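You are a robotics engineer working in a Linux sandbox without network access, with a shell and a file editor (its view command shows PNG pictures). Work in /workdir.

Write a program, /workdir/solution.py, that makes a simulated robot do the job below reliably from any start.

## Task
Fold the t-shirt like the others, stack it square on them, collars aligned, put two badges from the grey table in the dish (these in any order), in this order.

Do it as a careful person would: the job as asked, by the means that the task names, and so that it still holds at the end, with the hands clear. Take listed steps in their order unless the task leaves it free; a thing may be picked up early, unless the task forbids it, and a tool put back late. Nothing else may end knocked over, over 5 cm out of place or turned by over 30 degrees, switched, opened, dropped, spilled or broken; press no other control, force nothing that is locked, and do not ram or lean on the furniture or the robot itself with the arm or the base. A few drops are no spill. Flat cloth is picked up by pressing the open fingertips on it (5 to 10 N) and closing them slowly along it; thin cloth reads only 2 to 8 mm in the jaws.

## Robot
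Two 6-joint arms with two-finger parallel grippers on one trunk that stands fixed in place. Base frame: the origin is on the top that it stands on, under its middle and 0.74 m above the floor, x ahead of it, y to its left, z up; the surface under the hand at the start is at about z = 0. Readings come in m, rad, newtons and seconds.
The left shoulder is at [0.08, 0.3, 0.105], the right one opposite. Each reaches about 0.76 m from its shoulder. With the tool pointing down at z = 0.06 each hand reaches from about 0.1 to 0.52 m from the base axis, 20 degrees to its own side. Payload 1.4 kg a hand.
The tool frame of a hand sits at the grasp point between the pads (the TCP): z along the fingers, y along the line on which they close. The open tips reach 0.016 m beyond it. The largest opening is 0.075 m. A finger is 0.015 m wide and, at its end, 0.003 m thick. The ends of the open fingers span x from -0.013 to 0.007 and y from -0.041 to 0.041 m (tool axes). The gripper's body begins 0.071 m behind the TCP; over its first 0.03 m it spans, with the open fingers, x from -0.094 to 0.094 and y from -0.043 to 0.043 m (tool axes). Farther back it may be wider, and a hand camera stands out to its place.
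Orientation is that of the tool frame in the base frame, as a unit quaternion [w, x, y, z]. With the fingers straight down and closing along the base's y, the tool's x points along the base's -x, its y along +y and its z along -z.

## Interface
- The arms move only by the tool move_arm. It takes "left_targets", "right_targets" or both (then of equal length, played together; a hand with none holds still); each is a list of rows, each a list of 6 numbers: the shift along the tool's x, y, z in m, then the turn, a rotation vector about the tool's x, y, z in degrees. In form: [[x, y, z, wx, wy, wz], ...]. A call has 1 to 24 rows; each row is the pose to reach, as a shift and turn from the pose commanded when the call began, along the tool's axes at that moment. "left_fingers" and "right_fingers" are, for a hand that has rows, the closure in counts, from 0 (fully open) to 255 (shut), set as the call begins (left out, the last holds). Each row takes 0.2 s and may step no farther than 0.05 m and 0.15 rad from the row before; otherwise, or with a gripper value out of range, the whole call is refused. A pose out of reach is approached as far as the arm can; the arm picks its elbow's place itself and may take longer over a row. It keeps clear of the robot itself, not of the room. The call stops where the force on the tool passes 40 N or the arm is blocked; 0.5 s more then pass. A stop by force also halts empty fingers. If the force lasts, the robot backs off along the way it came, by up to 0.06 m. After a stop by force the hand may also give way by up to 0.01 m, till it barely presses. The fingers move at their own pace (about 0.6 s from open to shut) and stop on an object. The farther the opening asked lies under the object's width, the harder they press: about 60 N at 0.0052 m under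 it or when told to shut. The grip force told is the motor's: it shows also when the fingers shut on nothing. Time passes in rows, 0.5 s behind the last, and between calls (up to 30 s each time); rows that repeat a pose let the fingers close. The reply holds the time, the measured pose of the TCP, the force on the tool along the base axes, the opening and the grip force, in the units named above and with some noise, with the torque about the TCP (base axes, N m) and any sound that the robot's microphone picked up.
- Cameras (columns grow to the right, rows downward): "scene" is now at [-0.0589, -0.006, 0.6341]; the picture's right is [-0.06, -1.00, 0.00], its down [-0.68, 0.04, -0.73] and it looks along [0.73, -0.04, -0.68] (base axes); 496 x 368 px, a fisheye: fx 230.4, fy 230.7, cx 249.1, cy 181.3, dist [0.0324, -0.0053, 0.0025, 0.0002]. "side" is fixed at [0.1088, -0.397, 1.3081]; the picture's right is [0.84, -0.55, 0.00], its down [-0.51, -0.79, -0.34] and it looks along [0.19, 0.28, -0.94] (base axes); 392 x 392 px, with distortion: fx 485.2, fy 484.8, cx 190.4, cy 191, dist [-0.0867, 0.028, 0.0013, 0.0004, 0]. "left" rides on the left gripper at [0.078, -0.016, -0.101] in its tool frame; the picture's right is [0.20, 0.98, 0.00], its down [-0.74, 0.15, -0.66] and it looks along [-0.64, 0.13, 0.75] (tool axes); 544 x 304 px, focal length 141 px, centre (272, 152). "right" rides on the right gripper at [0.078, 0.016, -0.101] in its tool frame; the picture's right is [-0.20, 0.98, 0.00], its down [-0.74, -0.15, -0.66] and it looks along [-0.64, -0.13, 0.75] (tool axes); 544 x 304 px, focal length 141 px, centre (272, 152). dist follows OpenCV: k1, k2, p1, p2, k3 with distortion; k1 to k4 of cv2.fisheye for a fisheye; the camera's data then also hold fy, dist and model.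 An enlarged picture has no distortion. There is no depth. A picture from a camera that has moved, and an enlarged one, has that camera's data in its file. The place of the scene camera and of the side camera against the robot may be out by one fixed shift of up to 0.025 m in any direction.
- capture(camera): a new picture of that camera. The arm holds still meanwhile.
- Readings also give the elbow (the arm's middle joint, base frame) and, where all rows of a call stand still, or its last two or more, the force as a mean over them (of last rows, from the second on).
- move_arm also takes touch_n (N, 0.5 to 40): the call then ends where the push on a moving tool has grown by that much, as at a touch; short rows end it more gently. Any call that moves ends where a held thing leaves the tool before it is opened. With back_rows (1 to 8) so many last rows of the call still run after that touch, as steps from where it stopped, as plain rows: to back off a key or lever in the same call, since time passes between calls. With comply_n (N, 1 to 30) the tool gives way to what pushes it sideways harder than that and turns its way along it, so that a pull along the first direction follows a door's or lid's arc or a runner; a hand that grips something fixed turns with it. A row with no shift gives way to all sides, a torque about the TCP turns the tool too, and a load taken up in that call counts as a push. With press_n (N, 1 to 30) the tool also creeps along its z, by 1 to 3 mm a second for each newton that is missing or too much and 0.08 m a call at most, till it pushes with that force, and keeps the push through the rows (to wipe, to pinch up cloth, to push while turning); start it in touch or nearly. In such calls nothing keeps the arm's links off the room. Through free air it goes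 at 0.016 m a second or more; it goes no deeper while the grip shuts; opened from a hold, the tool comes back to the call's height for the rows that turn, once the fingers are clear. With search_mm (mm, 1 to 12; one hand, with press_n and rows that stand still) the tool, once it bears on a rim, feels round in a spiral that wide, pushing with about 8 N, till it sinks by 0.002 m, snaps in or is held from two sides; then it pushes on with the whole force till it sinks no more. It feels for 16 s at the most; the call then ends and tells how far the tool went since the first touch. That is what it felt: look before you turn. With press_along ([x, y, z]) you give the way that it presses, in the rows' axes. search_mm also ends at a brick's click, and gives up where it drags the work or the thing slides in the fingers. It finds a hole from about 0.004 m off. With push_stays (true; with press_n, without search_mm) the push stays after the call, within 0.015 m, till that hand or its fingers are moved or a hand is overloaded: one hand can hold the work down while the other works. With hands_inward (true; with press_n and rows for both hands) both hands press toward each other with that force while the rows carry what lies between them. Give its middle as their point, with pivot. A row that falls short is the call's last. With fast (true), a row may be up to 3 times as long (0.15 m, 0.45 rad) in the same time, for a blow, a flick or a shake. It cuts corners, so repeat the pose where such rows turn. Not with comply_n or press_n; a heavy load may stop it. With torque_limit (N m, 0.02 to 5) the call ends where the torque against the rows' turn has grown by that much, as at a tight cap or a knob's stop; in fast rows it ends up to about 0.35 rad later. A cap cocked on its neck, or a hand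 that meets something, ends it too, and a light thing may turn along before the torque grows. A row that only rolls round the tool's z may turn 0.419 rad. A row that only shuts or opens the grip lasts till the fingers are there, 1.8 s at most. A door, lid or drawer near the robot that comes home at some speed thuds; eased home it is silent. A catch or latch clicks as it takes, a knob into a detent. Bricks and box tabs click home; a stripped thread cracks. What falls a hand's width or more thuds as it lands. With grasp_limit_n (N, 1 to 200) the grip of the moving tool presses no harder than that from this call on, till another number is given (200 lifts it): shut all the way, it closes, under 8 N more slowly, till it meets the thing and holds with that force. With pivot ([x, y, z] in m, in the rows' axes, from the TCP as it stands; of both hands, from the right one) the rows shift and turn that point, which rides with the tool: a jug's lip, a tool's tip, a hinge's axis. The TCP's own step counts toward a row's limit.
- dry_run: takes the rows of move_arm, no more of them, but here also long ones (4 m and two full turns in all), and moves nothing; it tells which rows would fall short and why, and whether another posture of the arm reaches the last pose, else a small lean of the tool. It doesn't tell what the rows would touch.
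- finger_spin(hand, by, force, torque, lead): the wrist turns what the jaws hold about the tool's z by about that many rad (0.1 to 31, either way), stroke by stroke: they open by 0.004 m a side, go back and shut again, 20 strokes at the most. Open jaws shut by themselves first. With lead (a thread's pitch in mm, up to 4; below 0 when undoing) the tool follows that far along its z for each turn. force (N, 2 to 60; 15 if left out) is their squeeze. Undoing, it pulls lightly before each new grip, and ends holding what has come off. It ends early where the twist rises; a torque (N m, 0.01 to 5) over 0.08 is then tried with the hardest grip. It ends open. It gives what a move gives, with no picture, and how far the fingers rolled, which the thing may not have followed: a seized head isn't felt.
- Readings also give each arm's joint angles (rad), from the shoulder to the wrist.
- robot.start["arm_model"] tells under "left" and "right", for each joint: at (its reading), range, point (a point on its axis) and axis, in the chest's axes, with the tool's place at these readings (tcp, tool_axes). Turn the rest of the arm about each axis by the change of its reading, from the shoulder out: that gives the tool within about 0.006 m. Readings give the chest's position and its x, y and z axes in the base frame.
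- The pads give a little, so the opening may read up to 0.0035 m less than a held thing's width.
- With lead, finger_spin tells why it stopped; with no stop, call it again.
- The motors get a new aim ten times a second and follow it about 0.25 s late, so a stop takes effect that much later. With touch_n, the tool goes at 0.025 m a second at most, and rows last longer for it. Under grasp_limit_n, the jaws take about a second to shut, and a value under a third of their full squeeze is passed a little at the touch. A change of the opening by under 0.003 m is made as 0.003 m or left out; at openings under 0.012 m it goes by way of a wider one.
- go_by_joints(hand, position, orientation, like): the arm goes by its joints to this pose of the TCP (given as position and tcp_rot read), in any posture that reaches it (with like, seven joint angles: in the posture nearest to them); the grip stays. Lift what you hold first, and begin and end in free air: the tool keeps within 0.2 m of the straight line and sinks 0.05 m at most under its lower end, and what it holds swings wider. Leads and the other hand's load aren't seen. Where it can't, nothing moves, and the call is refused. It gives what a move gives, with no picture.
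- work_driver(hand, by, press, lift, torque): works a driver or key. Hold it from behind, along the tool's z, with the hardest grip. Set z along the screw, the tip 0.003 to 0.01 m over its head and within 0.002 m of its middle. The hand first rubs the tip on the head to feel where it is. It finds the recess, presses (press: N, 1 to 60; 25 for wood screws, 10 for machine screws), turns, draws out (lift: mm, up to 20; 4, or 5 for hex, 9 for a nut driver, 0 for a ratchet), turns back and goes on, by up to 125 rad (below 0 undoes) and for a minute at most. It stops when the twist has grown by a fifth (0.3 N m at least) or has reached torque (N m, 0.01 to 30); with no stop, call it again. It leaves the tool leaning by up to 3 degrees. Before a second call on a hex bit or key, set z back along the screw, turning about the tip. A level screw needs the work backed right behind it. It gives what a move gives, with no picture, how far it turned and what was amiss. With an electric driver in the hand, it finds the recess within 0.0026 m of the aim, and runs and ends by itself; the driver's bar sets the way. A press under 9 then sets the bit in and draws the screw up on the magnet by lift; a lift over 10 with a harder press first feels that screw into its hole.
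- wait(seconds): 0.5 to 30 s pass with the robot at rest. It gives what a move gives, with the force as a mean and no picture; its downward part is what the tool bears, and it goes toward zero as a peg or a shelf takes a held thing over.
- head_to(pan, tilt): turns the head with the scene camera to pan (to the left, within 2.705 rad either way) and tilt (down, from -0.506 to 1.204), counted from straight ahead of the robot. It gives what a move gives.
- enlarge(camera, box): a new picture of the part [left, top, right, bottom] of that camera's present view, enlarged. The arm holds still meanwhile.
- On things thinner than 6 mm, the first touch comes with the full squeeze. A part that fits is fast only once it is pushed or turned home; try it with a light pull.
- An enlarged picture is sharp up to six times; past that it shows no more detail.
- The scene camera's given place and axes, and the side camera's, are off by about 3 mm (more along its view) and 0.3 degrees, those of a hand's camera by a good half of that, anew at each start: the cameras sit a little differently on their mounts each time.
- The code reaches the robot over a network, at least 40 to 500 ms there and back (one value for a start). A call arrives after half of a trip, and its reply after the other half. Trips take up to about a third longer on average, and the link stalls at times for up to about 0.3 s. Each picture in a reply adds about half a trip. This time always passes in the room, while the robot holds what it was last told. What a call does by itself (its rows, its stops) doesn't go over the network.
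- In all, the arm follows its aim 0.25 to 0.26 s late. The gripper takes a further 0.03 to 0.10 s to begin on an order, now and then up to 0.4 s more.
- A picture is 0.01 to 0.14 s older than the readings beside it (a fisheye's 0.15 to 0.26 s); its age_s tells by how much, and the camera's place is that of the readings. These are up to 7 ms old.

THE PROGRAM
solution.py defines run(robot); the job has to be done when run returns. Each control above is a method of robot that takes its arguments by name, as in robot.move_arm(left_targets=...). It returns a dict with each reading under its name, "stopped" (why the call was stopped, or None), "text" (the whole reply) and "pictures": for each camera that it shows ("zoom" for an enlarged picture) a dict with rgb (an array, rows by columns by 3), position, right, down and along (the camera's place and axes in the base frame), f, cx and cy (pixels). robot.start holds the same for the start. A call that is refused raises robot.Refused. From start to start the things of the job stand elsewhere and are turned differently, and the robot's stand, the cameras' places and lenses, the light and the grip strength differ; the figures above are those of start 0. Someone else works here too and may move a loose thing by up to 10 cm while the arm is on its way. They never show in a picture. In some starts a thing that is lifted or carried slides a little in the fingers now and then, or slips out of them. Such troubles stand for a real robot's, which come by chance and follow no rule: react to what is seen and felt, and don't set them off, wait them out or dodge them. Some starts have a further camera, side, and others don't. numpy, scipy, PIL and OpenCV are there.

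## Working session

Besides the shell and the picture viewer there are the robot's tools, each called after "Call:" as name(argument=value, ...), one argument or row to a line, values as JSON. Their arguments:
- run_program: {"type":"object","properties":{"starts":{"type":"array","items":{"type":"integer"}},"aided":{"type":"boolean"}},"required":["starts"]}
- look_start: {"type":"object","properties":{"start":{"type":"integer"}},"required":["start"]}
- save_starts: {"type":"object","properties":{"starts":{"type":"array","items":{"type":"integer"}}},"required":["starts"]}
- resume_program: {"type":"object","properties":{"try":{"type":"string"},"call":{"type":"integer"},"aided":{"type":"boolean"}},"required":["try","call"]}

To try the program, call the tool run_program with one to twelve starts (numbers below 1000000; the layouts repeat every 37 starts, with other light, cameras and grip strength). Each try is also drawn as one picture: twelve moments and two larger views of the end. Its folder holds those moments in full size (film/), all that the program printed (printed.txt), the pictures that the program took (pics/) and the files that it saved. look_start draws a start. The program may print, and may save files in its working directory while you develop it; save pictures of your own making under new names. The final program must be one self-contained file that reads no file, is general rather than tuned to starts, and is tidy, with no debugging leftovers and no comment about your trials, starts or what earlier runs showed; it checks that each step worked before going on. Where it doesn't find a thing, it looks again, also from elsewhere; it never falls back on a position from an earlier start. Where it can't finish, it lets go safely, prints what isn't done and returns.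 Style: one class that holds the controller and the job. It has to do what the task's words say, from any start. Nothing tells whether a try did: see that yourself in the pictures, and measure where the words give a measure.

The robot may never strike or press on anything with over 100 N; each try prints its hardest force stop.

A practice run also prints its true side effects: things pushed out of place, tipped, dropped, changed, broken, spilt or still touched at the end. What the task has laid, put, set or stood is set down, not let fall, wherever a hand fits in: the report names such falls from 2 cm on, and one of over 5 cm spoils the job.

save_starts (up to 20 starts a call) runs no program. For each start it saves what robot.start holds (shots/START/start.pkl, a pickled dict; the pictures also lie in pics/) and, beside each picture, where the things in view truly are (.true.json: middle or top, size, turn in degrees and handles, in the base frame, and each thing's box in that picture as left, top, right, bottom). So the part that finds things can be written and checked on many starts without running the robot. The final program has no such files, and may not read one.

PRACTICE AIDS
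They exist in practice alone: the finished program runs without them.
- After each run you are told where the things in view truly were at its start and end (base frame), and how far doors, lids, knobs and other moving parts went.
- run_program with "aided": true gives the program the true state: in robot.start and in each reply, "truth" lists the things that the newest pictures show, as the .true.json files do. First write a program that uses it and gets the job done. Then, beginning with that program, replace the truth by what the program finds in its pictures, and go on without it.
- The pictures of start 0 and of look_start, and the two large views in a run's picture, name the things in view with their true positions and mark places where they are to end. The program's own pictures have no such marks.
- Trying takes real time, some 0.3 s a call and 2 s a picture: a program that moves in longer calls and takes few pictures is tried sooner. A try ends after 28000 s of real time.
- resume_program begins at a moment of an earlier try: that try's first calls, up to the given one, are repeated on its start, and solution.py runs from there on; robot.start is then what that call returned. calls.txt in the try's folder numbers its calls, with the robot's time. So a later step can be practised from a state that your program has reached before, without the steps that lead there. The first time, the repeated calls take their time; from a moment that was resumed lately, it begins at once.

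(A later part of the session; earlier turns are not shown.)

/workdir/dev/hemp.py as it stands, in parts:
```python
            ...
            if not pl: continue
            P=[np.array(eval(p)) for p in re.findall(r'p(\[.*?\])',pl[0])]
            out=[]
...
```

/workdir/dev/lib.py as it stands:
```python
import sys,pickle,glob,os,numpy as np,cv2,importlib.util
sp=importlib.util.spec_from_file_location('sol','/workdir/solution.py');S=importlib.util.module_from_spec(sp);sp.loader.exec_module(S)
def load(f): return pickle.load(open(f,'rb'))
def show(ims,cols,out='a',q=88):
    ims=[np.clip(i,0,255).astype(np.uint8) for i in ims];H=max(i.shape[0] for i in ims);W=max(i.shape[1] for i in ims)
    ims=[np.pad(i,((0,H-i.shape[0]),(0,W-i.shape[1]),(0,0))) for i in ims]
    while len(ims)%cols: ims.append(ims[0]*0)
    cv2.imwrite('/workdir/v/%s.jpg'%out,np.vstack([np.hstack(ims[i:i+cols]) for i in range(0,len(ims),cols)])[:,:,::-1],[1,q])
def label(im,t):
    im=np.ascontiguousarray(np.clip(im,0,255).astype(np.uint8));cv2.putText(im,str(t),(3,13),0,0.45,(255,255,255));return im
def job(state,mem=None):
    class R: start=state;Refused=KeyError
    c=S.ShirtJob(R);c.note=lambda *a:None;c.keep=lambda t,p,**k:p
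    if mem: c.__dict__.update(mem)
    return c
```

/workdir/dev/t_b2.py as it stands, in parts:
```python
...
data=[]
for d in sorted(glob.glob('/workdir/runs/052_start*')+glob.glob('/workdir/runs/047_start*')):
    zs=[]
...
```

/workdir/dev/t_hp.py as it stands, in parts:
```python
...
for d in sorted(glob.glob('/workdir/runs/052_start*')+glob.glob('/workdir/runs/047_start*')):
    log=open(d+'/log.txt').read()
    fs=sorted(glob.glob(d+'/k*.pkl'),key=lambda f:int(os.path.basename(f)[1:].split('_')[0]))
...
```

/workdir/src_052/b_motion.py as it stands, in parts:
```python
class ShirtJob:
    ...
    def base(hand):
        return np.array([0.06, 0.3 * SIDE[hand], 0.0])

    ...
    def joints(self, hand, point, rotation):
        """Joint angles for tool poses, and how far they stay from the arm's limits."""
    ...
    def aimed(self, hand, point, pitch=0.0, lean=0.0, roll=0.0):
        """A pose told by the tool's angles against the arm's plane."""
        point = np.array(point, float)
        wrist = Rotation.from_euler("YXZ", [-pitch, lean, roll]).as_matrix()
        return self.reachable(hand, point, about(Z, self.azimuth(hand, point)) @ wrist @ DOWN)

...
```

```bash
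cd /workdir/dev; python3 - <<'E'
from lib import *
import re
R=[];c=job({})
for d in sorted(glob.glob('/workdir/runs/052_start*')+glob.glob('/workdir/runs/047_start*')):
    L=open(d+'/log.txt').read().split('\n')
    for i,l in enumerate(L[:-2]):
        m=re.search(r'pair (\[.*?\]) (\[.*?\]) .* True',l)
        if m and 'pinch l' in L[i+1] and ' r p' in L[i+1] and 'yaws' in L[i+2]:
            P=[eval(x) for x in re.findall(r'p(\[.*?\])',L[i+1])];W=eval(L[i+2][L[i+2].index('[[',20):])
            for hand,h,p,w in zip(S.HANDS,map(eval,m.groups()),P,W):
                v=np.array(h[:2])-c.base(hand)[:2];r=np.linalg.norm(v);u=v/r;e=np.array(p[:2])-h[:2]
                a,mg=c.joints(hand,*c.aimed(hand,[h[0],h[1],0.024],*w));R.append((a[2]-0.24,e@u,r,int(d.split('start')[1])))
R=np.array(R)
for lo,hi in((0,0.5),(0.5,0.6),(0.6,0.7),(0.7,0.85),(0.85,1.1),(1.1,3)):
    s=R[(R[:,0]>lo)&(R[:,0]<=hi)];print(lo,len(s),np.percentile(s[:,1],[0,10,50,90,100]).round(3))
print(R[R[:,3]==27].round(3))
fs=sorted(glob.glob('/workdir/runs/057_start25/k*red.pkl'));show([cv2.resize(load(f)[0]['rgb'],None,fx=.5,fy=.5) for f in fs],7,'a')
E
```

```text
0 2 [-0.008 -0.007 -0.005 -0.002 -0.001]
0.5 2 [-0.01  -0.009 -0.004  0.002  0.003]
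0.6 36 [-0.004 -0.003  0.     0.007  0.01 ]
0.7 50 [-0.025 -0.005  0.     0.007  0.012]
0.85 44 [-0.007 -0.004 -0.002  0.001  0.004]
1.1 194 [-0.008 -0.004 -0.002  0.002  0.006]
[[ 9.250e-01  1.000e-03  4.400e-01  2.700e+01]
 [ 1.983e+00 -3.000e-03  2.210e-01  2.700e+01]
 [ 8.210e-01 -5.000e-03  4.470e-01  2.700e+01]
 [ 8.330e-01 -2.500e-02  4.680e-01  2.700e+01]]
```

View /workdir/v/a.jpg

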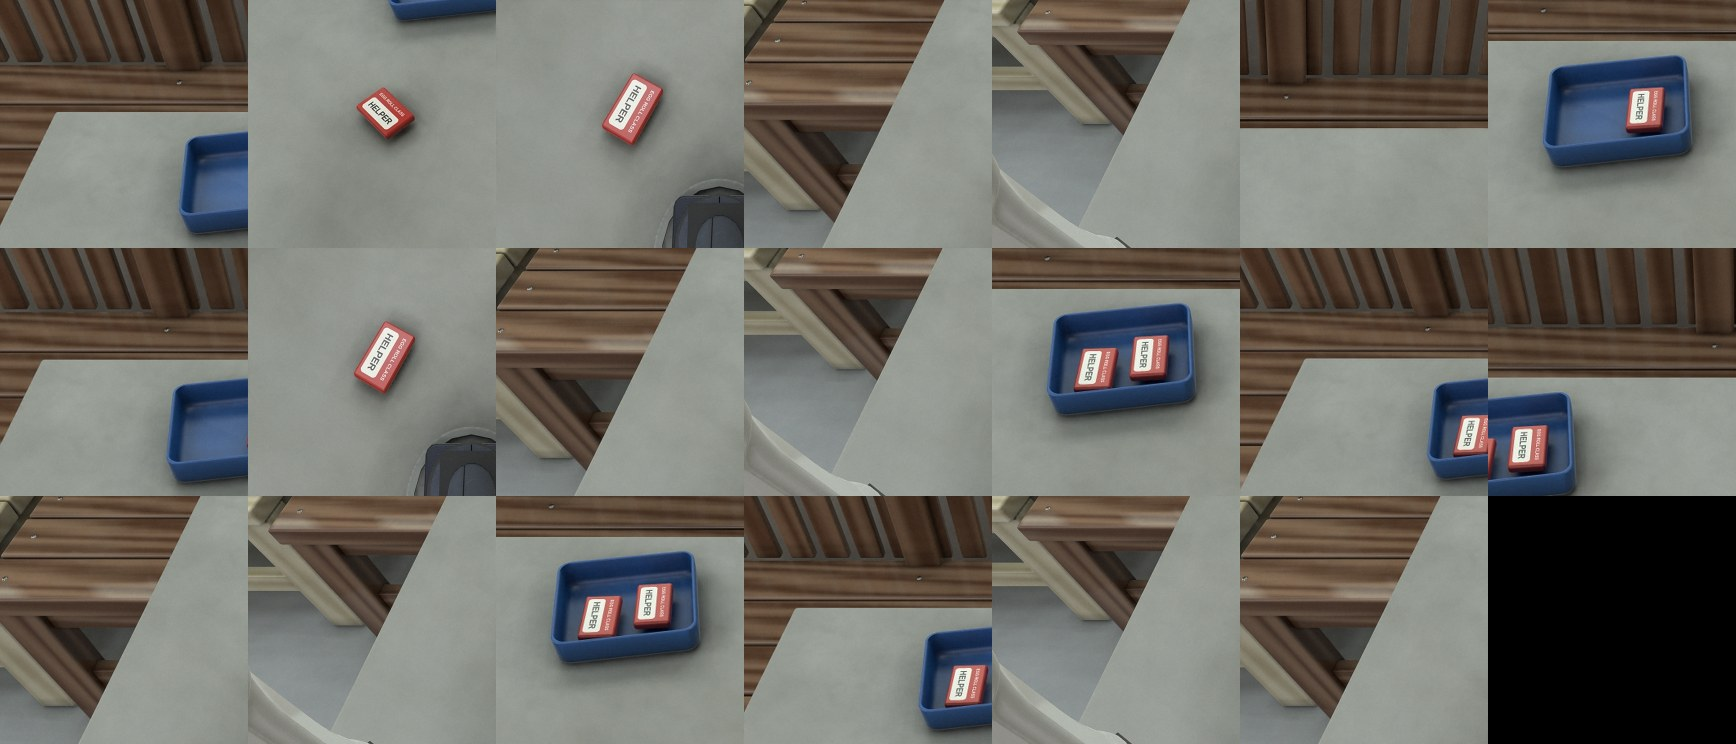

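```bash
cd /workdir/src; wc -l *.py; cat build.sh; cat a_head.py b_motion.py
```

```text
   369 a_head.py
   302 b_motion.py
   116 c_vision.py
   176 d_things.py
    35 dev_tail.py
   139 e_pile.py
    84 f_cloth.py
   338 g_unfold.py
   225 h_fold.py
     8 x1.py
    18 x2.py
     5 x3.py
     3 x4.py
    14 x5.py
    14 x6.py
     5 x7.py
    19 x_survey.py
    11 xr.py
  1881 total
#!/bin/bash
# build.sh experiment  -> development solution.py
cd /workdir/src; cat a_head.py b_motion.py $(ls [c-h]_*.py 2>/dev/null) dev_tail.py $1 > /workdir/solution.py; python3 -m py_compile /workdir/solution.py
"""Fold a t-shirt, stack it on the pile of folded ones and put two badges in the dish.

All planning is done in a frame in which the pile lies on the robot's left; where it lies on
the right, readings, pictures and commands are mirrored on their way in and out.
"""
import contextlib
import itertools

import cv2
import numpy as np
from scipy import ndimage, optimize
from scipy.spatial.transform import Rotation

HANDS = ("left", "right")
OTHER = {"left": "right", "right": "left"}
SIDE = {"left": 1.0, "right": -1.0}
X, Y, Z = np.eye(3)
DOWN = np.diag([-1.0, 1.0, -1.0])

# The arms: joint ranges without the fixed joint, and the fingers' widest opening.
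JOINT_LOW = np.array([-2.5, -1.536, 0.035, -1.536, 0.035, -2.059])
JOINT_HIGH = np.array([2.5, 2.059, 3.054, 1.536, 3.107, 2.059])
FULL_OPENING = 0.075
# Balls (x, y, z in the tool's axes, radius) round the half-open fingers, the camera, the gripper and the wrist.
HAND_BULK = np.array([[0, 0.02, 0, 0.015], [0, -0.02, 0, 0.015], [0, 0.022, -0.04, 0.02], [0, -0.022, -0.04, 0.02],
                      [0.078, 0, -0.101, 0.03], [-0.05, 0, -0.09, 0.044], [-0.044, 0, -0.1665, 0.04],
                      [-0.044, 0, -0.24, 0.085], [-0.08, 0.029, -0.085, 0.016], [-0.08, -0.029, -0.085, 0.016]])
ROW_TIME = 0.2

# Pictures are redrawn as maps of the table on this grid of x (rows) and y (columns).
CELL = 0.002
MAP_X = np.arange(0.70, -0.12, -CELL)
MAP_Y = np.arange(0.85, -0.85, -CELL)
GRID = np.stack(np.meshgrid(MAP_X, MAP_Y, indexing="ij"), -1)
HEAD_TILT = 0.85
PLATE_HOLES = (0.06, 0.229)    # middle of the four bolt holes at the inner end of an arm's foot plate

# Length, width and height of the rigid things.
TABLE_LENGTH = 1.195
PILE = (0.206, 0.173, 0.062)
DISH = (0.13, 0.11, 0.03)
BADGE = (0.054, 0.034, 0.016)

# Where the hands wait (radius, azimuth, height, pitch), to leave other parts of the table in view.
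FRONT, ASIDE, ACROSS = (0.28, 0.12, 0.18, 0.2), (0.28, 0.9, 0.18, 0.2), (0.48, -1.0, 0.17, 0.7)
BEHIND = (0.28, 1.5, 0.18, 0.2)
WORK_WIDTH = 0.58               # of the strip of table that unfolding the shirt takes
PILE_MARGIN = 0.011             # by how much the pile's bulk passes the outline that it shows
PACKAGE_HEIGHT = 0.018          # of the folded shirt
TIPS = 0.024                    # height of the TCP when the open fingertips are about to touch

# The flat shirt's outline: from the hem's middle toward the collar, and across.
HALF_SHIRT = np.array([[0, 0.157], [0.235, 0.157], [0.238, 0.19], [0.322, 0.25], [0.42, 0.046]])
SHIRT = np.r_[HALF_SHIRT, [[0.408, 0]], HALF_SHIRT[::-1] * [1, -1]]
HEM_SPAN = 0.28                 # between the hands when they hold the hem taut
# How the hem is laid down sideways: x, y and height of its middle, its turn, and the hands' pitch.
SIDEWAYS = ((0.4, -0.1, 0.44, 0.5, 0.9), (0.35, -0.16, 0.32, 0.9, 0.8), (0.34, -0.15, 0.18, 1.15, 0.7),
            (0.33, -0.075, 0.08, 1.45, 0.7), (0.33, -0.025, 0.036, 1.62, 0.7))

# The pile is slid in strokes that are planned over a lattice of poses (x, y, yaw).
STROKE_STEP = 0.02
LATTICE_SHAPE, LATTICE_ORIGIN, LATTICE_PITCH = (34, 47, 48), (-0.04, -0.08, 0.0), (0.02, 0.02, np.pi / 24)
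LATTICE = np.indices(LATTICE_SHAPE).reshape(3, -1).T * LATTICE_PITCH + LATTICE_ORIGIN
#CONSTANTS


def unit(vector):
    vector = np.asarray(vector, float)
    return vector / max(np.linalg.norm(vector), 1e-9)


def wrap(angle):
    return (angle + np.pi) % (2 * np.pi) - np.pi


def about(axis, angle):
    """Rotation matrix (or matrices) about an axis."""
    cross, angle = np.cross(np.eye(3), unit(axis)), np.asarray(angle)[..., None, None]
    return np.eye(3) + np.sin(angle) * cross + (1 - np.cos(angle)) * (cross @ cross)


def heading(angle):
    return np.array([np.cos(angle), np.sin(angle), 0.0])


def bearing(vector):
    return np.arctan2(vector[1], vector[0])


def at_height(point, z):
    return np.array([point[0], point[1], z], float)


def distance(a, b):
    """Distance between two points, seen from above."""
    return float(np.hypot(a[0] - b[0], a[1] - b[1]))


def compose(pose, step):
    """Poses (x, y, yaw) reached by steps that are told in the poses' own frames."""
    cos, sin = np.cos(pose[..., 2]), np.sin(pose[..., 2])
    return np.stack([pose[..., 0] + cos * step[..., 0] - sin * step[..., 1],
                     pose[..., 1] + sin * step[..., 0] + cos * step[..., 1], pose[..., 2] + step[..., 2]], -1)


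def lattice_cells(poses):
    return (poses - LATTICE_ORIGIN) / LATTICE_PITCH


def lattice_index(poses):
    """Which of the lattice's poses lie nearest."""
    nearest = np.moveaxis(np.round(lattice_cells(poses)).astype(int), -1, 0)
    return np.ravel_multi_index(nearest, LATTICE_SHAPE, mode=("clip", "clip", "wrap"))


def bulk(point, rotation):
    """The middles of the balls round a hand."""
    return point[..., None, :] + HAND_BULK[:, :3] @ np.swapaxes(rotation, -1, -2)


def project(picture, points):
    """Pixel coordinates of points in a pinhole or fisheye picture."""
    rays = np.asarray(points, float) - picture["position"]
    x, y, z = (rays @ picture[axis] for axis in ("right", "down", "along"))
    if picture.get("model") == "fisheye":
        radius = np.maximum(np.hypot(x, y), 1e-9)
        angle = np.arctan2(radius, z)
        scale = angle * np.polyval([*picture["dist"][3::-1], 1.0], angle ** 2) / radius
    else:
        scale = 1 / np.maximum(z, 1e-3)
    return np.stack([x * scale * picture["f"] + picture["cx"],
                     y * scale * picture.get("fy", picture["f"]) + picture["cy"]], -1)


def sample(picture, points):
    """The picture's colours at a grid of points; black where it does not show them."""
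    pixels = project(picture, points).astype(np.float32) - 0.5
    return cv2.remap(picture["rgb"], pixels[..., 0], pixels[..., 1], cv2.INTER_LINEAR).astype(np.float32)


def level(z):
    """The map's grid as points at this height."""
    return np.dstack([GRID, np.full(GRID.shape[:2], z)])


def cells(points):
    """Map coordinates (column, row) of points."""
    points = np.asarray(points, float)
    return np.stack([MAP_Y[0] - points[..., 1], MAP_X[0] - points[..., 0]], -1) / CELL


def filled(points):
    """Map mask of the convex hull of points."""
    mask = np.zeros(GRID.shape[:2], np.uint8)
    cv2.fillConvexPoly(mask, cv2.convexHull(np.round(cells(points)).astype(np.int32)), 1)
    return mask > 0


def disc(radius):
    size = 2 * int(round(radius / CELL)) + 1
    return cv2.getStructuringElement(cv2.MORPH_ELLIPSE, (size, size))


def morph(mask, operation, radius):
    return cv2.morphologyEx(mask.astype(np.uint8), operation, disc(radius)) > 0


def blobs(mask):
    """The connected parts of a mask, largest first."""
    count, labels, stats, _ = cv2.connectedComponentsWithStats(mask.astype(np.uint8))
    return [labels == 1 + k for k in np.argsort(-stats[1:, cv2.CC_STAT_AREA])[:min(count - 1, 12)]]


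def rectangle(centre, yaw, length, width):
    """Corners of a level rectangle whose length lies along the yaw."""
    along, across = heading(yaw) * length / 2, heading(yaw + np.pi / 2) * width / 2
    return at_height(centre, 0) + np.array([along + across, along - across, -along - across, across - along])


def colours(picture, points):
    """Masks of cloth, its print, red and blue at a grid of points, judged against the table's grey."""
    rgb = sample(picture, points)
    plain = (rgb.min(-1) > 0.7 * rgb.max(-1)) & (rgb.min(-1) > 45)
    grey = np.median(rgb[plain], axis=0) if plain.sum() > 100 else np.full(3, 120.0)
    red, green, blue = np.moveaxis((rgb + 4) / (grey + 4), -1, 0)
    cloth = (blue < 0.6 * green) & (green > 0.2)
    hue = green / red / (np.median((green / red)[cloth]) if cloth.any() else 1)
    inner = morph(morph(cloth, cv2.MORPH_CLOSE, 0.006), cv2.MORPH_ERODE, 0.006)
    lit = red > 0.6 * (np.median(red[cloth]) if cloth.any() else 1)
    stripes, letters = inner & lit & (hue < 0.89), inner & (hue > 1.1) & (blue < 0.85 * green)
    return {"cloth": cloth, "stripes": stripes, "letters": letters, "print": stripes | letters,
            "red": (red > 1.22 * green) & (red > 1.22 * blue) & (blue > 0.75 * green) & (red > 0.5),
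            "blue": (blue > 1.4 * red) & (blue > 1.15 * green) & (blue > 0.2)}


def united(views):
    return {name: np.any([view[name] for view in views], axis=0) for name in views[0]}


def solid(mask, radius):
    """The mask with its specks taken out and its cracks and holes filled."""
    return morph(ndimage.binary_fill_holes(morph(mask, cv2.MORPH_CLOSE, radius)), cv2.MORPH_OPEN, 0.004)


def signed_depth(mask):
    """How far each cell lies inside the mask; negative outside it."""
    inside = mask.astype(np.uint8)
    return CELL * (cv2.distanceTransform(inside, cv2.DIST_L2, 5) - cv2.distanceTransform(1 - inside, cv2.DIST_L2, 5))


def area(mask):
    return mask.sum() * CELL ** 2


def seen_on_table(camera, points):
    """Where raised points appear on a map of the table."""
    return camera + (points - camera) * camera[2] / (camera[2] - points[..., 2:])


def box_shadow(camera, pose, size, margin=0.0):
    """Map mask of what a box at (x, y, yaw) covers, seen from the camera."""
    corners = rectangle(pose, pose[2], size[0] + 2 * margin, size[1] + 2 * margin)
    return filled(np.r_[corners, seen_on_table(camera, corners + size[2] * Z)])


def fit_box(mask, camera, size, seeds):
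    """The (x, y, yaw) at which a box's outline follows the mask's best, and the share that does."""
    depth = signed_depth(mask)
    shares = np.linspace(0.14, 0.86, 10)[:, None]
    rounding = 0.009 * (size[2] > DISH[2])

    def misfit(pose):
        corners = rectangle(pose, pose[2], *size[:2])
        outline = []
        for start, end in zip(corners, np.roll(corners, -1, 0)):
            middle = (start + end) / 2
            faces_camera = (camera - middle) @ (middle - at_height(pose, 0)) > 0
            edge = start + (end - start) * shares
            outline.append(seen_on_table(camera, edge + (rounding if faces_camera else size[2] - rounding) * Z))
        return ndimage.map_coordinates(depth, cells(np.concatenate(outline)).T[::-1], order=1, mode="nearest")

    fits = [optimize.least_squares(misfit, seed, loss="cauchy", f_scale=0.005, x_scale=[1, 1, 10], max_nfev=25)
            for seed in seeds]
    best = min(fits, key=lambda fit: fit.cost)
    return best.x, float(np.mean(np.abs(best.fun) < 0.004 + 0.02 * size[0]))


def fit_badge(points, camera):
    """The (x, y, yaw) of a badge that is as wide in all directions as these points; None if it does not show whole."""
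    angles = np.arange(90) * np.pi / 90
    ways = np.c_[np.cos(angles), np.sin(angles)]
    low, high = np.percentile(points @ ways.T, [0, 100], axis=0)
    middle = (low + high) @ ways / len(ways)
    rise, turns = (middle - camera[:2]) * BADGE[2] / camera[2], angles[:, None] - angles
    excess = high - low - np.abs(ways @ rise) - BADGE[0] * np.abs(np.cos(turns)) - BADGE[1] * np.abs(np.sin(turns))
    return np.r_[middle - rise / 2, angles[np.argmin(excess.std(1))]] if -0.012 < excess.mean() < 0.006 else None


def edge_strength(rgb, ignored):
    """For each row of a strip of the map, how strongly a straight edge runs across most of it."""
    smooth = np.log(cv2.blur(rgb, (9, 3)) + 10)
    steps = np.where(ignored[2:-2, :, None], np.nan, smooth[4:] - smooth[:-4])
    steps[:, 0] = 0
    tint = steps[..., 2] - steps[..., 0]
    return np.pad(np.abs(np.nanmedian(steps.mean(-1), axis=1)) + 3 * np.abs(np.nanmedian(tint, axis=1)), 2)


def seeds_at(camera, spot, size):
    """First guesses at the pose of a box whose middle shows at this spot of the map."""
    middle = camera[:2] + (spot - camera[:2]) * (1 - size[2] / 2 / camera[2])
    return [np.r_[middle, yaw] for yaw in np.arange(4) * np.pi / 4]


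def in_frame(pose, points):
    """Points of the table, told in the frame of a pose (x, y, yaw)."""
    return (np.asarray(points)[..., :2] - pose[:2]) @ about(Z, pose[2])[:2, :2]


def on_table(pose, points):
    """Points that are told in the frame of a pose (x, y, yaw), on the table."""
    return np.asarray(points, float) @ about(Z, -pose[2])[:2, :2] + pose[:2]


def box_distance(pose, size, points):
    """How far points lie outside a box at a pose (x, y, yaw), seen from above; negative within it."""
    beside = np.abs(in_frame(pose, points)) - np.divide(size[:2], 2)
    return np.linalg.norm(np.maximum(beside, 0), axis=-1) + np.minimum(beside.max(-1), 0)


def shirt_shape(pose):
    """Map mask of a flat shirt."""
    mask = np.zeros(GRID.shape[:2], np.uint8)
    return cv2.fillPoly(mask, [np.round(cells(on_table(pose, SHIRT))).astype(np.int32)], 1) > 0


def fold_line(along):
    """How far from the shirt's middle its sides are folded: less toward the hem, which is to lie hidden."""
    return np.interp(along, [0.0, 0.3], [0.072, 0.086])


def centre_line(mask, far):
    """Pose (hem's middle, yaw to the collar) of a shirt whose collar lies far, from its sides and its collar.

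    The more of the collar hangs over the table's far edge, the more the sides count.
    """
    points = GRID[mask]
    hem = np.percentile(points[:, 0], 2)
    lower, upper = (points[np.argsort(np.abs(points[:, 0] - hem - along))[:5000]].mean(0) for along in (0.07, 0.17))
    hidden = np.clip((hem + 0.41 - far) / 0.04, 0.1, 1.0)
    doubt = 60 * (hidden * (MAP_Y - upper[1] - 2.3 * (upper[1] - lower[1]))) ** 2
    tops = ndimage.gaussian_filter1d(np.where(mask, GRID[..., 0], 0).max(0), 1.5)
    half = round(HALF_SHIRT[-1, 1] / CELL)
    ends = (np.roll(tops, half) + np.roll(tops, -half)) / 2
    column = np.argmax(ends - 0.5 * ndimage.uniform_filter1d(tops, half) - (tops < tops.max() - 0.05) - doubt)
    collar = np.array([ends[column] if ends[column] < far - 0.005 else max(ends[column], hem + 0.405), MAP_Y[column]])
    yaw = bearing(collar - (lower + upper) / 2)
    return np.r_[collar - HALF_SHIRT[-1, 0] * heading(yaw)[:2], yaw]


def find_hem(mask, held):
    """Pose (middle, yaw into the cloth) and length of a straight edge like the hem; None if none shows.

    The edge along which the cloth was just held is passed over.
    """
    hull = cv2.convexHull(np.float32(GRID[mask]))
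    least, hem = 0.27, None
    for tolerance in 0.008, 0.014, 0.022:
        corners = cv2.approxPolyDP(hull, tolerance, True)[:, 0].astype(float)
        for start, end in zip(corners, np.roll(corners, -1, 0)):
            length = distance(start, end)
< truncated lines 354-428 >
...])

    def position(self, hand):
        return self.flip() @ self.state[self.real(hand) + "_position"]

    def rotation(self, hand):
        w, x, y, z = self.state[self.real(hand) + "_tcp_rot"]
        return self.flip() @ Rotation.from_quat([x, y, z, w]).as_matrix() @ self.flip()

    def pose(self, hand):
        return self.position(hand), self.rotation(hand)

    def gap(self, hand):
        return self.state[self.real(hand) + "_finger_gap"]

    @staticmethod
    def base(hand):
        return np.array([0.06, 0.3 * SIDE[hand], 0.0])

    def azimuth(self, hand, point):
        return bearing(point - self.base(hand))

    def polar(self, hand, radius, azimuth, z):
        return self.base(hand) + radius * heading(azimuth) + z * Z

    def joints(self, hand, point, rotation):
        """Joint angles for tool poses, and how far they stay from the arm's limits."""
        wrist = point - rotation @ [0.044, 0.0, 0.1665] - self.base(hand)
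        radius = np.hypot(wrist[..., 0], wrist[..., 1])
        azimuth = np.arctan2(wrist[..., 1], wrist[..., 0])
        local = about(Z, -azimuth) @ rotation
        pitch = np.arctan2(local[..., 0, 2], -local[..., 2, 2])
        out = radius - 0.02 - 0.0738 * np.sin(pitch)
        up = wrist[..., 2] - 0.105 + 0.0738 * np.cos(pitch)
        upper, fore = 0.264, 0.2523
        cosine = (out ** 2 + up ** 2 - upper ** 2 - fore ** 2) / (2 * upper * fore)
        bend = np.arccos(np.clip(cosine, -1, 1))
        shoulder = np.arctan2(out, up) - np.arctan2(fore * np.sin(bend), upper + fore * np.cos(bend))
        elbow = bend + 0.2403
        axis = local[..., 0, :] * np.cos(pitch)[..., None] + local[..., 2, :] * np.sin(pitch)[..., None]
        angles = np.stack([azimuth, shoulder, elbow, np.pi - pitch - shoulder - elbow,
                           np.pi / 2 + np.arcsin(np.clip(local[..., 1, 2], -1, 1)),
                           np.arctan2(axis[..., 1], -axis[..., 0])], -1)
        margin = np.minimum(angles - JOINT_LOW, JOINT_HIGH - angles).min(-1)
        least_bend = np.interp(point[..., 2], [0.2, 0.4], [0.3, 0.55])
        margin = np.minimum(margin, np.where(cosine < 1, bend - least_bend, -cosine))
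        return angles, np.minimum(margin, 5 * (radius - 0.05))

    def off_base(self, hand, point, rotation):
        """Whether the wrist and the camera stay clear of the arm's own base."""
        radii = np.linalg.norm((bulk(point, rotation) - self.base(hand))[..., :2], axis=-1)
        return (radii[..., 6] > 0.162) & (radii[..., 4] > 0.1)

    def wall_gap(self, hand, point, rotation):
        """How far the hand, its camera and the elbow stay from a wall behind the table's left end."""
        if hand == "right" or self.table_left is None:
            return 1.0
        azimuth, shoulder = np.moveaxis(self.joints(hand, point, rotation)[0], -1, 0)[:2]
        elbow = self.base(hand)[1] + (0.02 + 0.264 * np.sin(shoulder)) * np.sin(azimuth)
        parts = bulk(point, rotation)[..., 1] + HAND_BULK[:, 3]
        return self.table_left + 0.008 - np.maximum(parts.max(-1), elbow + 0.06)

    def touches_pile(self, point, rotation):
        balls = bulk(point, rotation)
        beside = np.maximum([box_distance(self.pile, PILE, balls) - PILE_MARGIN, balls[:, 2] - PILE[2]], 0)
        return np.any(np.hypot(*beside) < HAND_BULK[:, 3])

    def reachable(self, hand, point, rotation):
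        """The pose, rolled and then tilted in the arm's plane by as little as brings it within reach."""
        point = np.array(point, float)
        roll = self.joints(hand, point, rotation)[0][5]
        rotation = rotation @ about(Z, np.clip(roll, -1.97, 1.97) - roll)
        tilts = np.arange(-0.8, 2.0, 0.02)
        choices = about(heading(self.azimuth(hand, point) - np.pi / 2), tilts) @ rotation
        margin = self.joints(hand, point, choices)[1]
        return point, choices[np.argmin(np.where(margin > 0.06, np.abs(tilts), 10 - margin))]

    def aimed(self, hand, point, pitch=0.0, lean=0.0, roll=0.0):
        """A pose told by the tool's angles against the arm's plane."""
        point = np.array(point, float)
        wrist = Rotation.from_euler("YXZ", [-pitch, lean, roll]).as_matrix()
        return self.reachable(hand, point, about(Z, self.azimuth(hand, point)) @ wrist @ DOWN)

    def wrist_angles(self, hand, point, rotation):
        local = about(Z, -self.azimuth(hand, point)) @ rotation @ DOWN
        return Rotation.from_matrix(local).as_euler("YXZ") * [-1, 1, 1]

    def gripping(self, hand, point, closing, along=-Z, camera=None):
        """A pose told by the fingers' direction and the line on which they close."""
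        point, along = np.array(point, float), unit(along)
        closing = unit(closing - along * (closing @ along))
        choices = [np.c_[np.cross(way, along), way, along] for way in (closing, -closing)]
        if camera is None:
            camera = self.base(hand) - at_height(point, 0)
        return self.reachable(hand, point, max(choices, key=lambda rotation: rotation[:, 0] @ camera))

    # ---------------------------------------------------------------- motion

    def rows(self, paths, speed):
        """Paths of poses, one for each moving hand, cut into rows that are played together."""
        most_turn = 0.28 if speed > 0.24 else 0.135
        rows = {hand: [self.pose(hand)] for hand in paths}

        def turn(start, end):
            return Rotation.from_matrix(end[1] @ start[1].T).as_rotvec()

        def between(start, end, share):
            rotation = Rotation.from_rotvec(turn(start, end) * share).as_matrix() @ start[1]
            return start[0] + (end[0] - start[0]) * share, rotation

        def shares(starts, ends):
            count = max(max(np.linalg.norm(ends[hand][0] - starts[hand][0]) / (speed * ROW_TIME),
                            np.linalg.norm(turn(starts[hand], ends[hand])) / most_turn) for hand in paths)
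            count = max(1, int(np.ceil(count - 0.03)))
            return np.arange(1, count + 1) / count

        for goals in zip(*paths.values()):
            starts = {hand: rows[hand][-1] for hand in paths}
            goals = {hand: self.reachable(hand, *goal) for hand, goal in zip(paths, goals)}
            for share in shares(starts, goals):
                last = {hand: rows[hand][-1] for hand in paths}
                step = {hand: self.reachable(hand, *between(starts[hand], goals[hand], share)) for hand in paths}
                for part in shares(last, step):
                    for hand in paths:
                        rows[hand].append(between(last[hand], step[hand], part))
        return {hand: poses[1:] for hand, poses in rows.items()}

    def targets(self, start, poses):
        """Poses as the shifts and turns that the robot takes, counted from a starting pose."""
        origin, axes = start
        signs = np.array([1, self.mirror, 1, self.mirror, 1, self.mirror])
        targets, last = [], np.zeros(3)
        for point, rotation in poses:
            turn = Rotation.from_matrix(axes.T @ rotation).as_rotvec(degrees=True)
            last = min(turn, turn - 360 * unit(turn), key=lambda choice: np.linalg.norm(choice - last))
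            targets.append((signs * np.r_[axes.T @ (point - origin), last]).tolist())
        return targets

    def fingers(self, hands, opening):
        if opening is None:
            return {}
        return {self.real(hand) + "_fingers": int(255 * (1 - opening / FULL_OPENING)) for hand in hands}

    def move(self, paths, speed=0.2, opening=None, skips=3, **options):
        """Play the paths and check that the hands got there. A few rows that fall short are skipped."""
        rows = self.rows(paths, speed)
        for hand in paths:
            if min(self.wall_gap(hand, *pose) for pose in rows[hand]) < min(self.wall_gap(hand, *self.pose(hand)), 0) - 0.005:
                raise RuntimeError("the arm would come too near the wall")
        starts, count = {hand: self.pose(hand) for hand in paths}, len(rows[next(iter(paths))])
        for first in range(0, count, 24):
            targets = {self.real(hand) + "_targets": self.targets(starts[hand], rows[hand][first:first + 24]) for hand in paths}
            stopped = self.call("move_arm", **targets, **options, **self.fingers(paths, opening), fast=speed > 0.24)["stopped"]
            if stopped:
                self.note('stop', *[self.info(hand) for hand in paths])
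                raise RuntimeError(f"the arm stopped: {stopped}")
            starts = {hand: rows[hand][first:first + 24][-1] for hand in paths}
            lags = [max(self.lag(hand, *rows[hand][row]) for hand in paths) for row in range(first, min(first + 24, count))]
            if lags[-1] > 0.03:
                self.note('short', skips, np.argmin(lags), len(lags), *[self.info(hand) for hand in paths], [l for l in self.state['text'].split(chr(10)) if 'short' in l])
                rest = {hand: rows[hand][first + np.argmin(lags) + 1:] for hand in paths}
                if not skips or not all(rest.values()):
                    raise RuntimeError("the arm fell short")
                self.move(rest, speed, opening, skips - 1, **options)
                return

    def lag(self, hand, point, rotation):
        return max(np.linalg.norm(self.position(hand) - point), 0.06 * np.linalg.norm(self.rotation(hand) - rotation))

    def stay(self, hands, count, opening=None, **options):
        """Rows that stand still, for the fingers to move or the tool to press."""
        options.update({self.real(hand) + "_targets": [[0.0] * 6] * count for hand in hands})
        return self.call("move_arm", **options, **self.fingers(hands, opening))

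    def feasible(self, paths):
        """Whether the arms can follow these paths within their limits, off the wall and well clear of each other."""
        inward = 0.006 * (len(paths) - 1) * Y
        return (all(self.joints(hand, *pose)[1] > 0.03 and self.wall_gap(hand, *pose) > 0
                    for hand in paths for pose in paths[hand])
                and self.clear({hand: [(point - SIDE[hand] * inward, rotation) for point, rotation in path]
                                for hand, path in paths.items()}))

    def clear(self, paths):
        """Whether the arms can follow these paths without meeting the robot itself."""
        rows = {self.real(hand) + "_targets": self.targets(self.pose(hand), paths[hand]) for hand in paths}
        return "fall short" not in self.call("dry_run", **rows)["text"]

    def route(self, hand, goal, start=None, height=0.13):
        """A way to a pose: up to a safe height, round the arm's base, and down."""
        start = start or self.pose(hand)
        ends = [np.r_[distance(point, self.base(hand)), self.azimuth(hand, point), max(point[2], height),
                      self.wrist_angles(hand, point, rotation)] for point, rotation in (start, goal)]
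        path = [self.reachable(hand, at_height(start[0], ends[0][2]), start[1])]
        for share in (0.25, 0.5, 0.75):
            radius, azimuth, z, *angles = ends[0] + (ends[1] - ends[0]) * share
            path.append(self.off_wall(hand, self.aimed(hand, self.polar(hand, max(radius, 0.24), azimuth, z), *angles), 0.025))
        return path + [self.reachable(hand, at_height(goal[0], ends[1][2]), goal[1]), goal]

    def travel(self, goals, speed=0.4, opening=None, height=0.13):
        """Take the hands to their goals: together, or one by one where they would meet."""
        paths = {hand: self.route(hand, goal, height=height) for hand, goal in goals.items()}
        if any(self.wall_gap(hand, *goal) < 0.03 for hand, goal in goals.items()):
            speed = min(speed, 0.15)
        if len(paths) == 1 or self.clear(paths):
            self.move(paths, speed, opening)
        else:
            for hand in sorted(paths, key=lambda hand: not self.clear({hand: paths[hand]})):
                self.move({hand: paths[hand]}, speed, opening)

    def shifted(self, hand, shift, pose=None):
        point, rotation = pose or self.pose(hand)
        return self.reachable(hand, point + shift, rotation)

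    def off_wall(self, hand, pose, gap):
        return self.shifted(hand, min(self.wall_gap(hand, *pose) - gap, 0) * Y, pose)

    def lower(self, hand, pose):
        """Bring a hand down to a pose, stopping at a touch; whether it got there."""
        for rise, options in (0.045, {"speed": 0.15}), *[(0.0, {"speed": 0.04, "touch_n": 14})] * 2:
            try:
                self.move({hand: [self.shifted(hand, rise * Z, pose)]}, **options)
            except RuntimeError:
                self.note('touched', self.info(hand))
            if self.position(hand)[2] < pose[0][2] + 0.008:
                return True
        return False

    def waiting(self, hand, stance):
        radius, azimuth, z, pitch = stance
        return self.aimed(hand, self.polar(hand, radius, azimuth * SIDE[hand], z), pitch)

    def park(self, left=FRONT, right=ASIDE):
        """Both hands to their waiting places."""
        goals = {hand: self.waiting(hand, stance) for hand, stance in zip(HANDS, (left, right))}
        goals = {hand: goal for hand, goal in goals.items() if np.linalg.norm(self.position(hand) - goal[0]) > 0.03}
        if goals:
            self.travel(goals)

    def unlock(self, hand):
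        """Bring an arm whose elbow has snapped through back to its usual posture."""
        if self.state[self.real(hand) + "_joint angles"][3] < 0.35:
            point, rotation = self.waiting(hand, FRONT)
            x, y, z, w = Rotation.from_matrix(self.flip() @ rotation @ self.flip()).as_quat().tolist()
            self.call("go_by_joints", hand=self.real(hand), position=(self.flip() @ point).tolist(),
                      orientation=[w, x, y, z], like=[0.0, 0.0, 0.0, 1.57, 1.34, 1.57, 0.0])

    def placed(self, picture, shift):
        """The picture with its camera corrected and mirrored into the planning frame."""
        axes = {axis: self.flip() @ picture[axis] for axis in ("right", "down", "along")}
        return {**picture, **axes, "position": self.flip() @ (picture["position"] + shift)}

    def scene(self):
        """The head camera's whole view."""
        self.overview = self.call("capture", camera="scene")["pictures"]["scene"]
        return self.placed(self.overview, self.camera_shift)

    def close_up(self, points):
        """An enlarged picture of the part of the head camera's view that holds these points."""
        pixels = project(self.placed(self.overview, self.camera_shift), points)
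        size = np.array(self.overview["rgb"].shape[1::-1])
        box = np.r_[np.clip(pixels.min(0), 0, size - 8), np.clip(pixels.max(0), 8, size)]
        reply = self.call("enlarge", camera="scene", box=[int(edge) for edge in box])
        return self.placed(reply["pictures"]["zoom"], self.camera_shift)

    def hand_view(self, hand):
        name = self.real(hand)
        return self.placed(self.call("capture", camera=name)["pictures"][name], 0.0)
```

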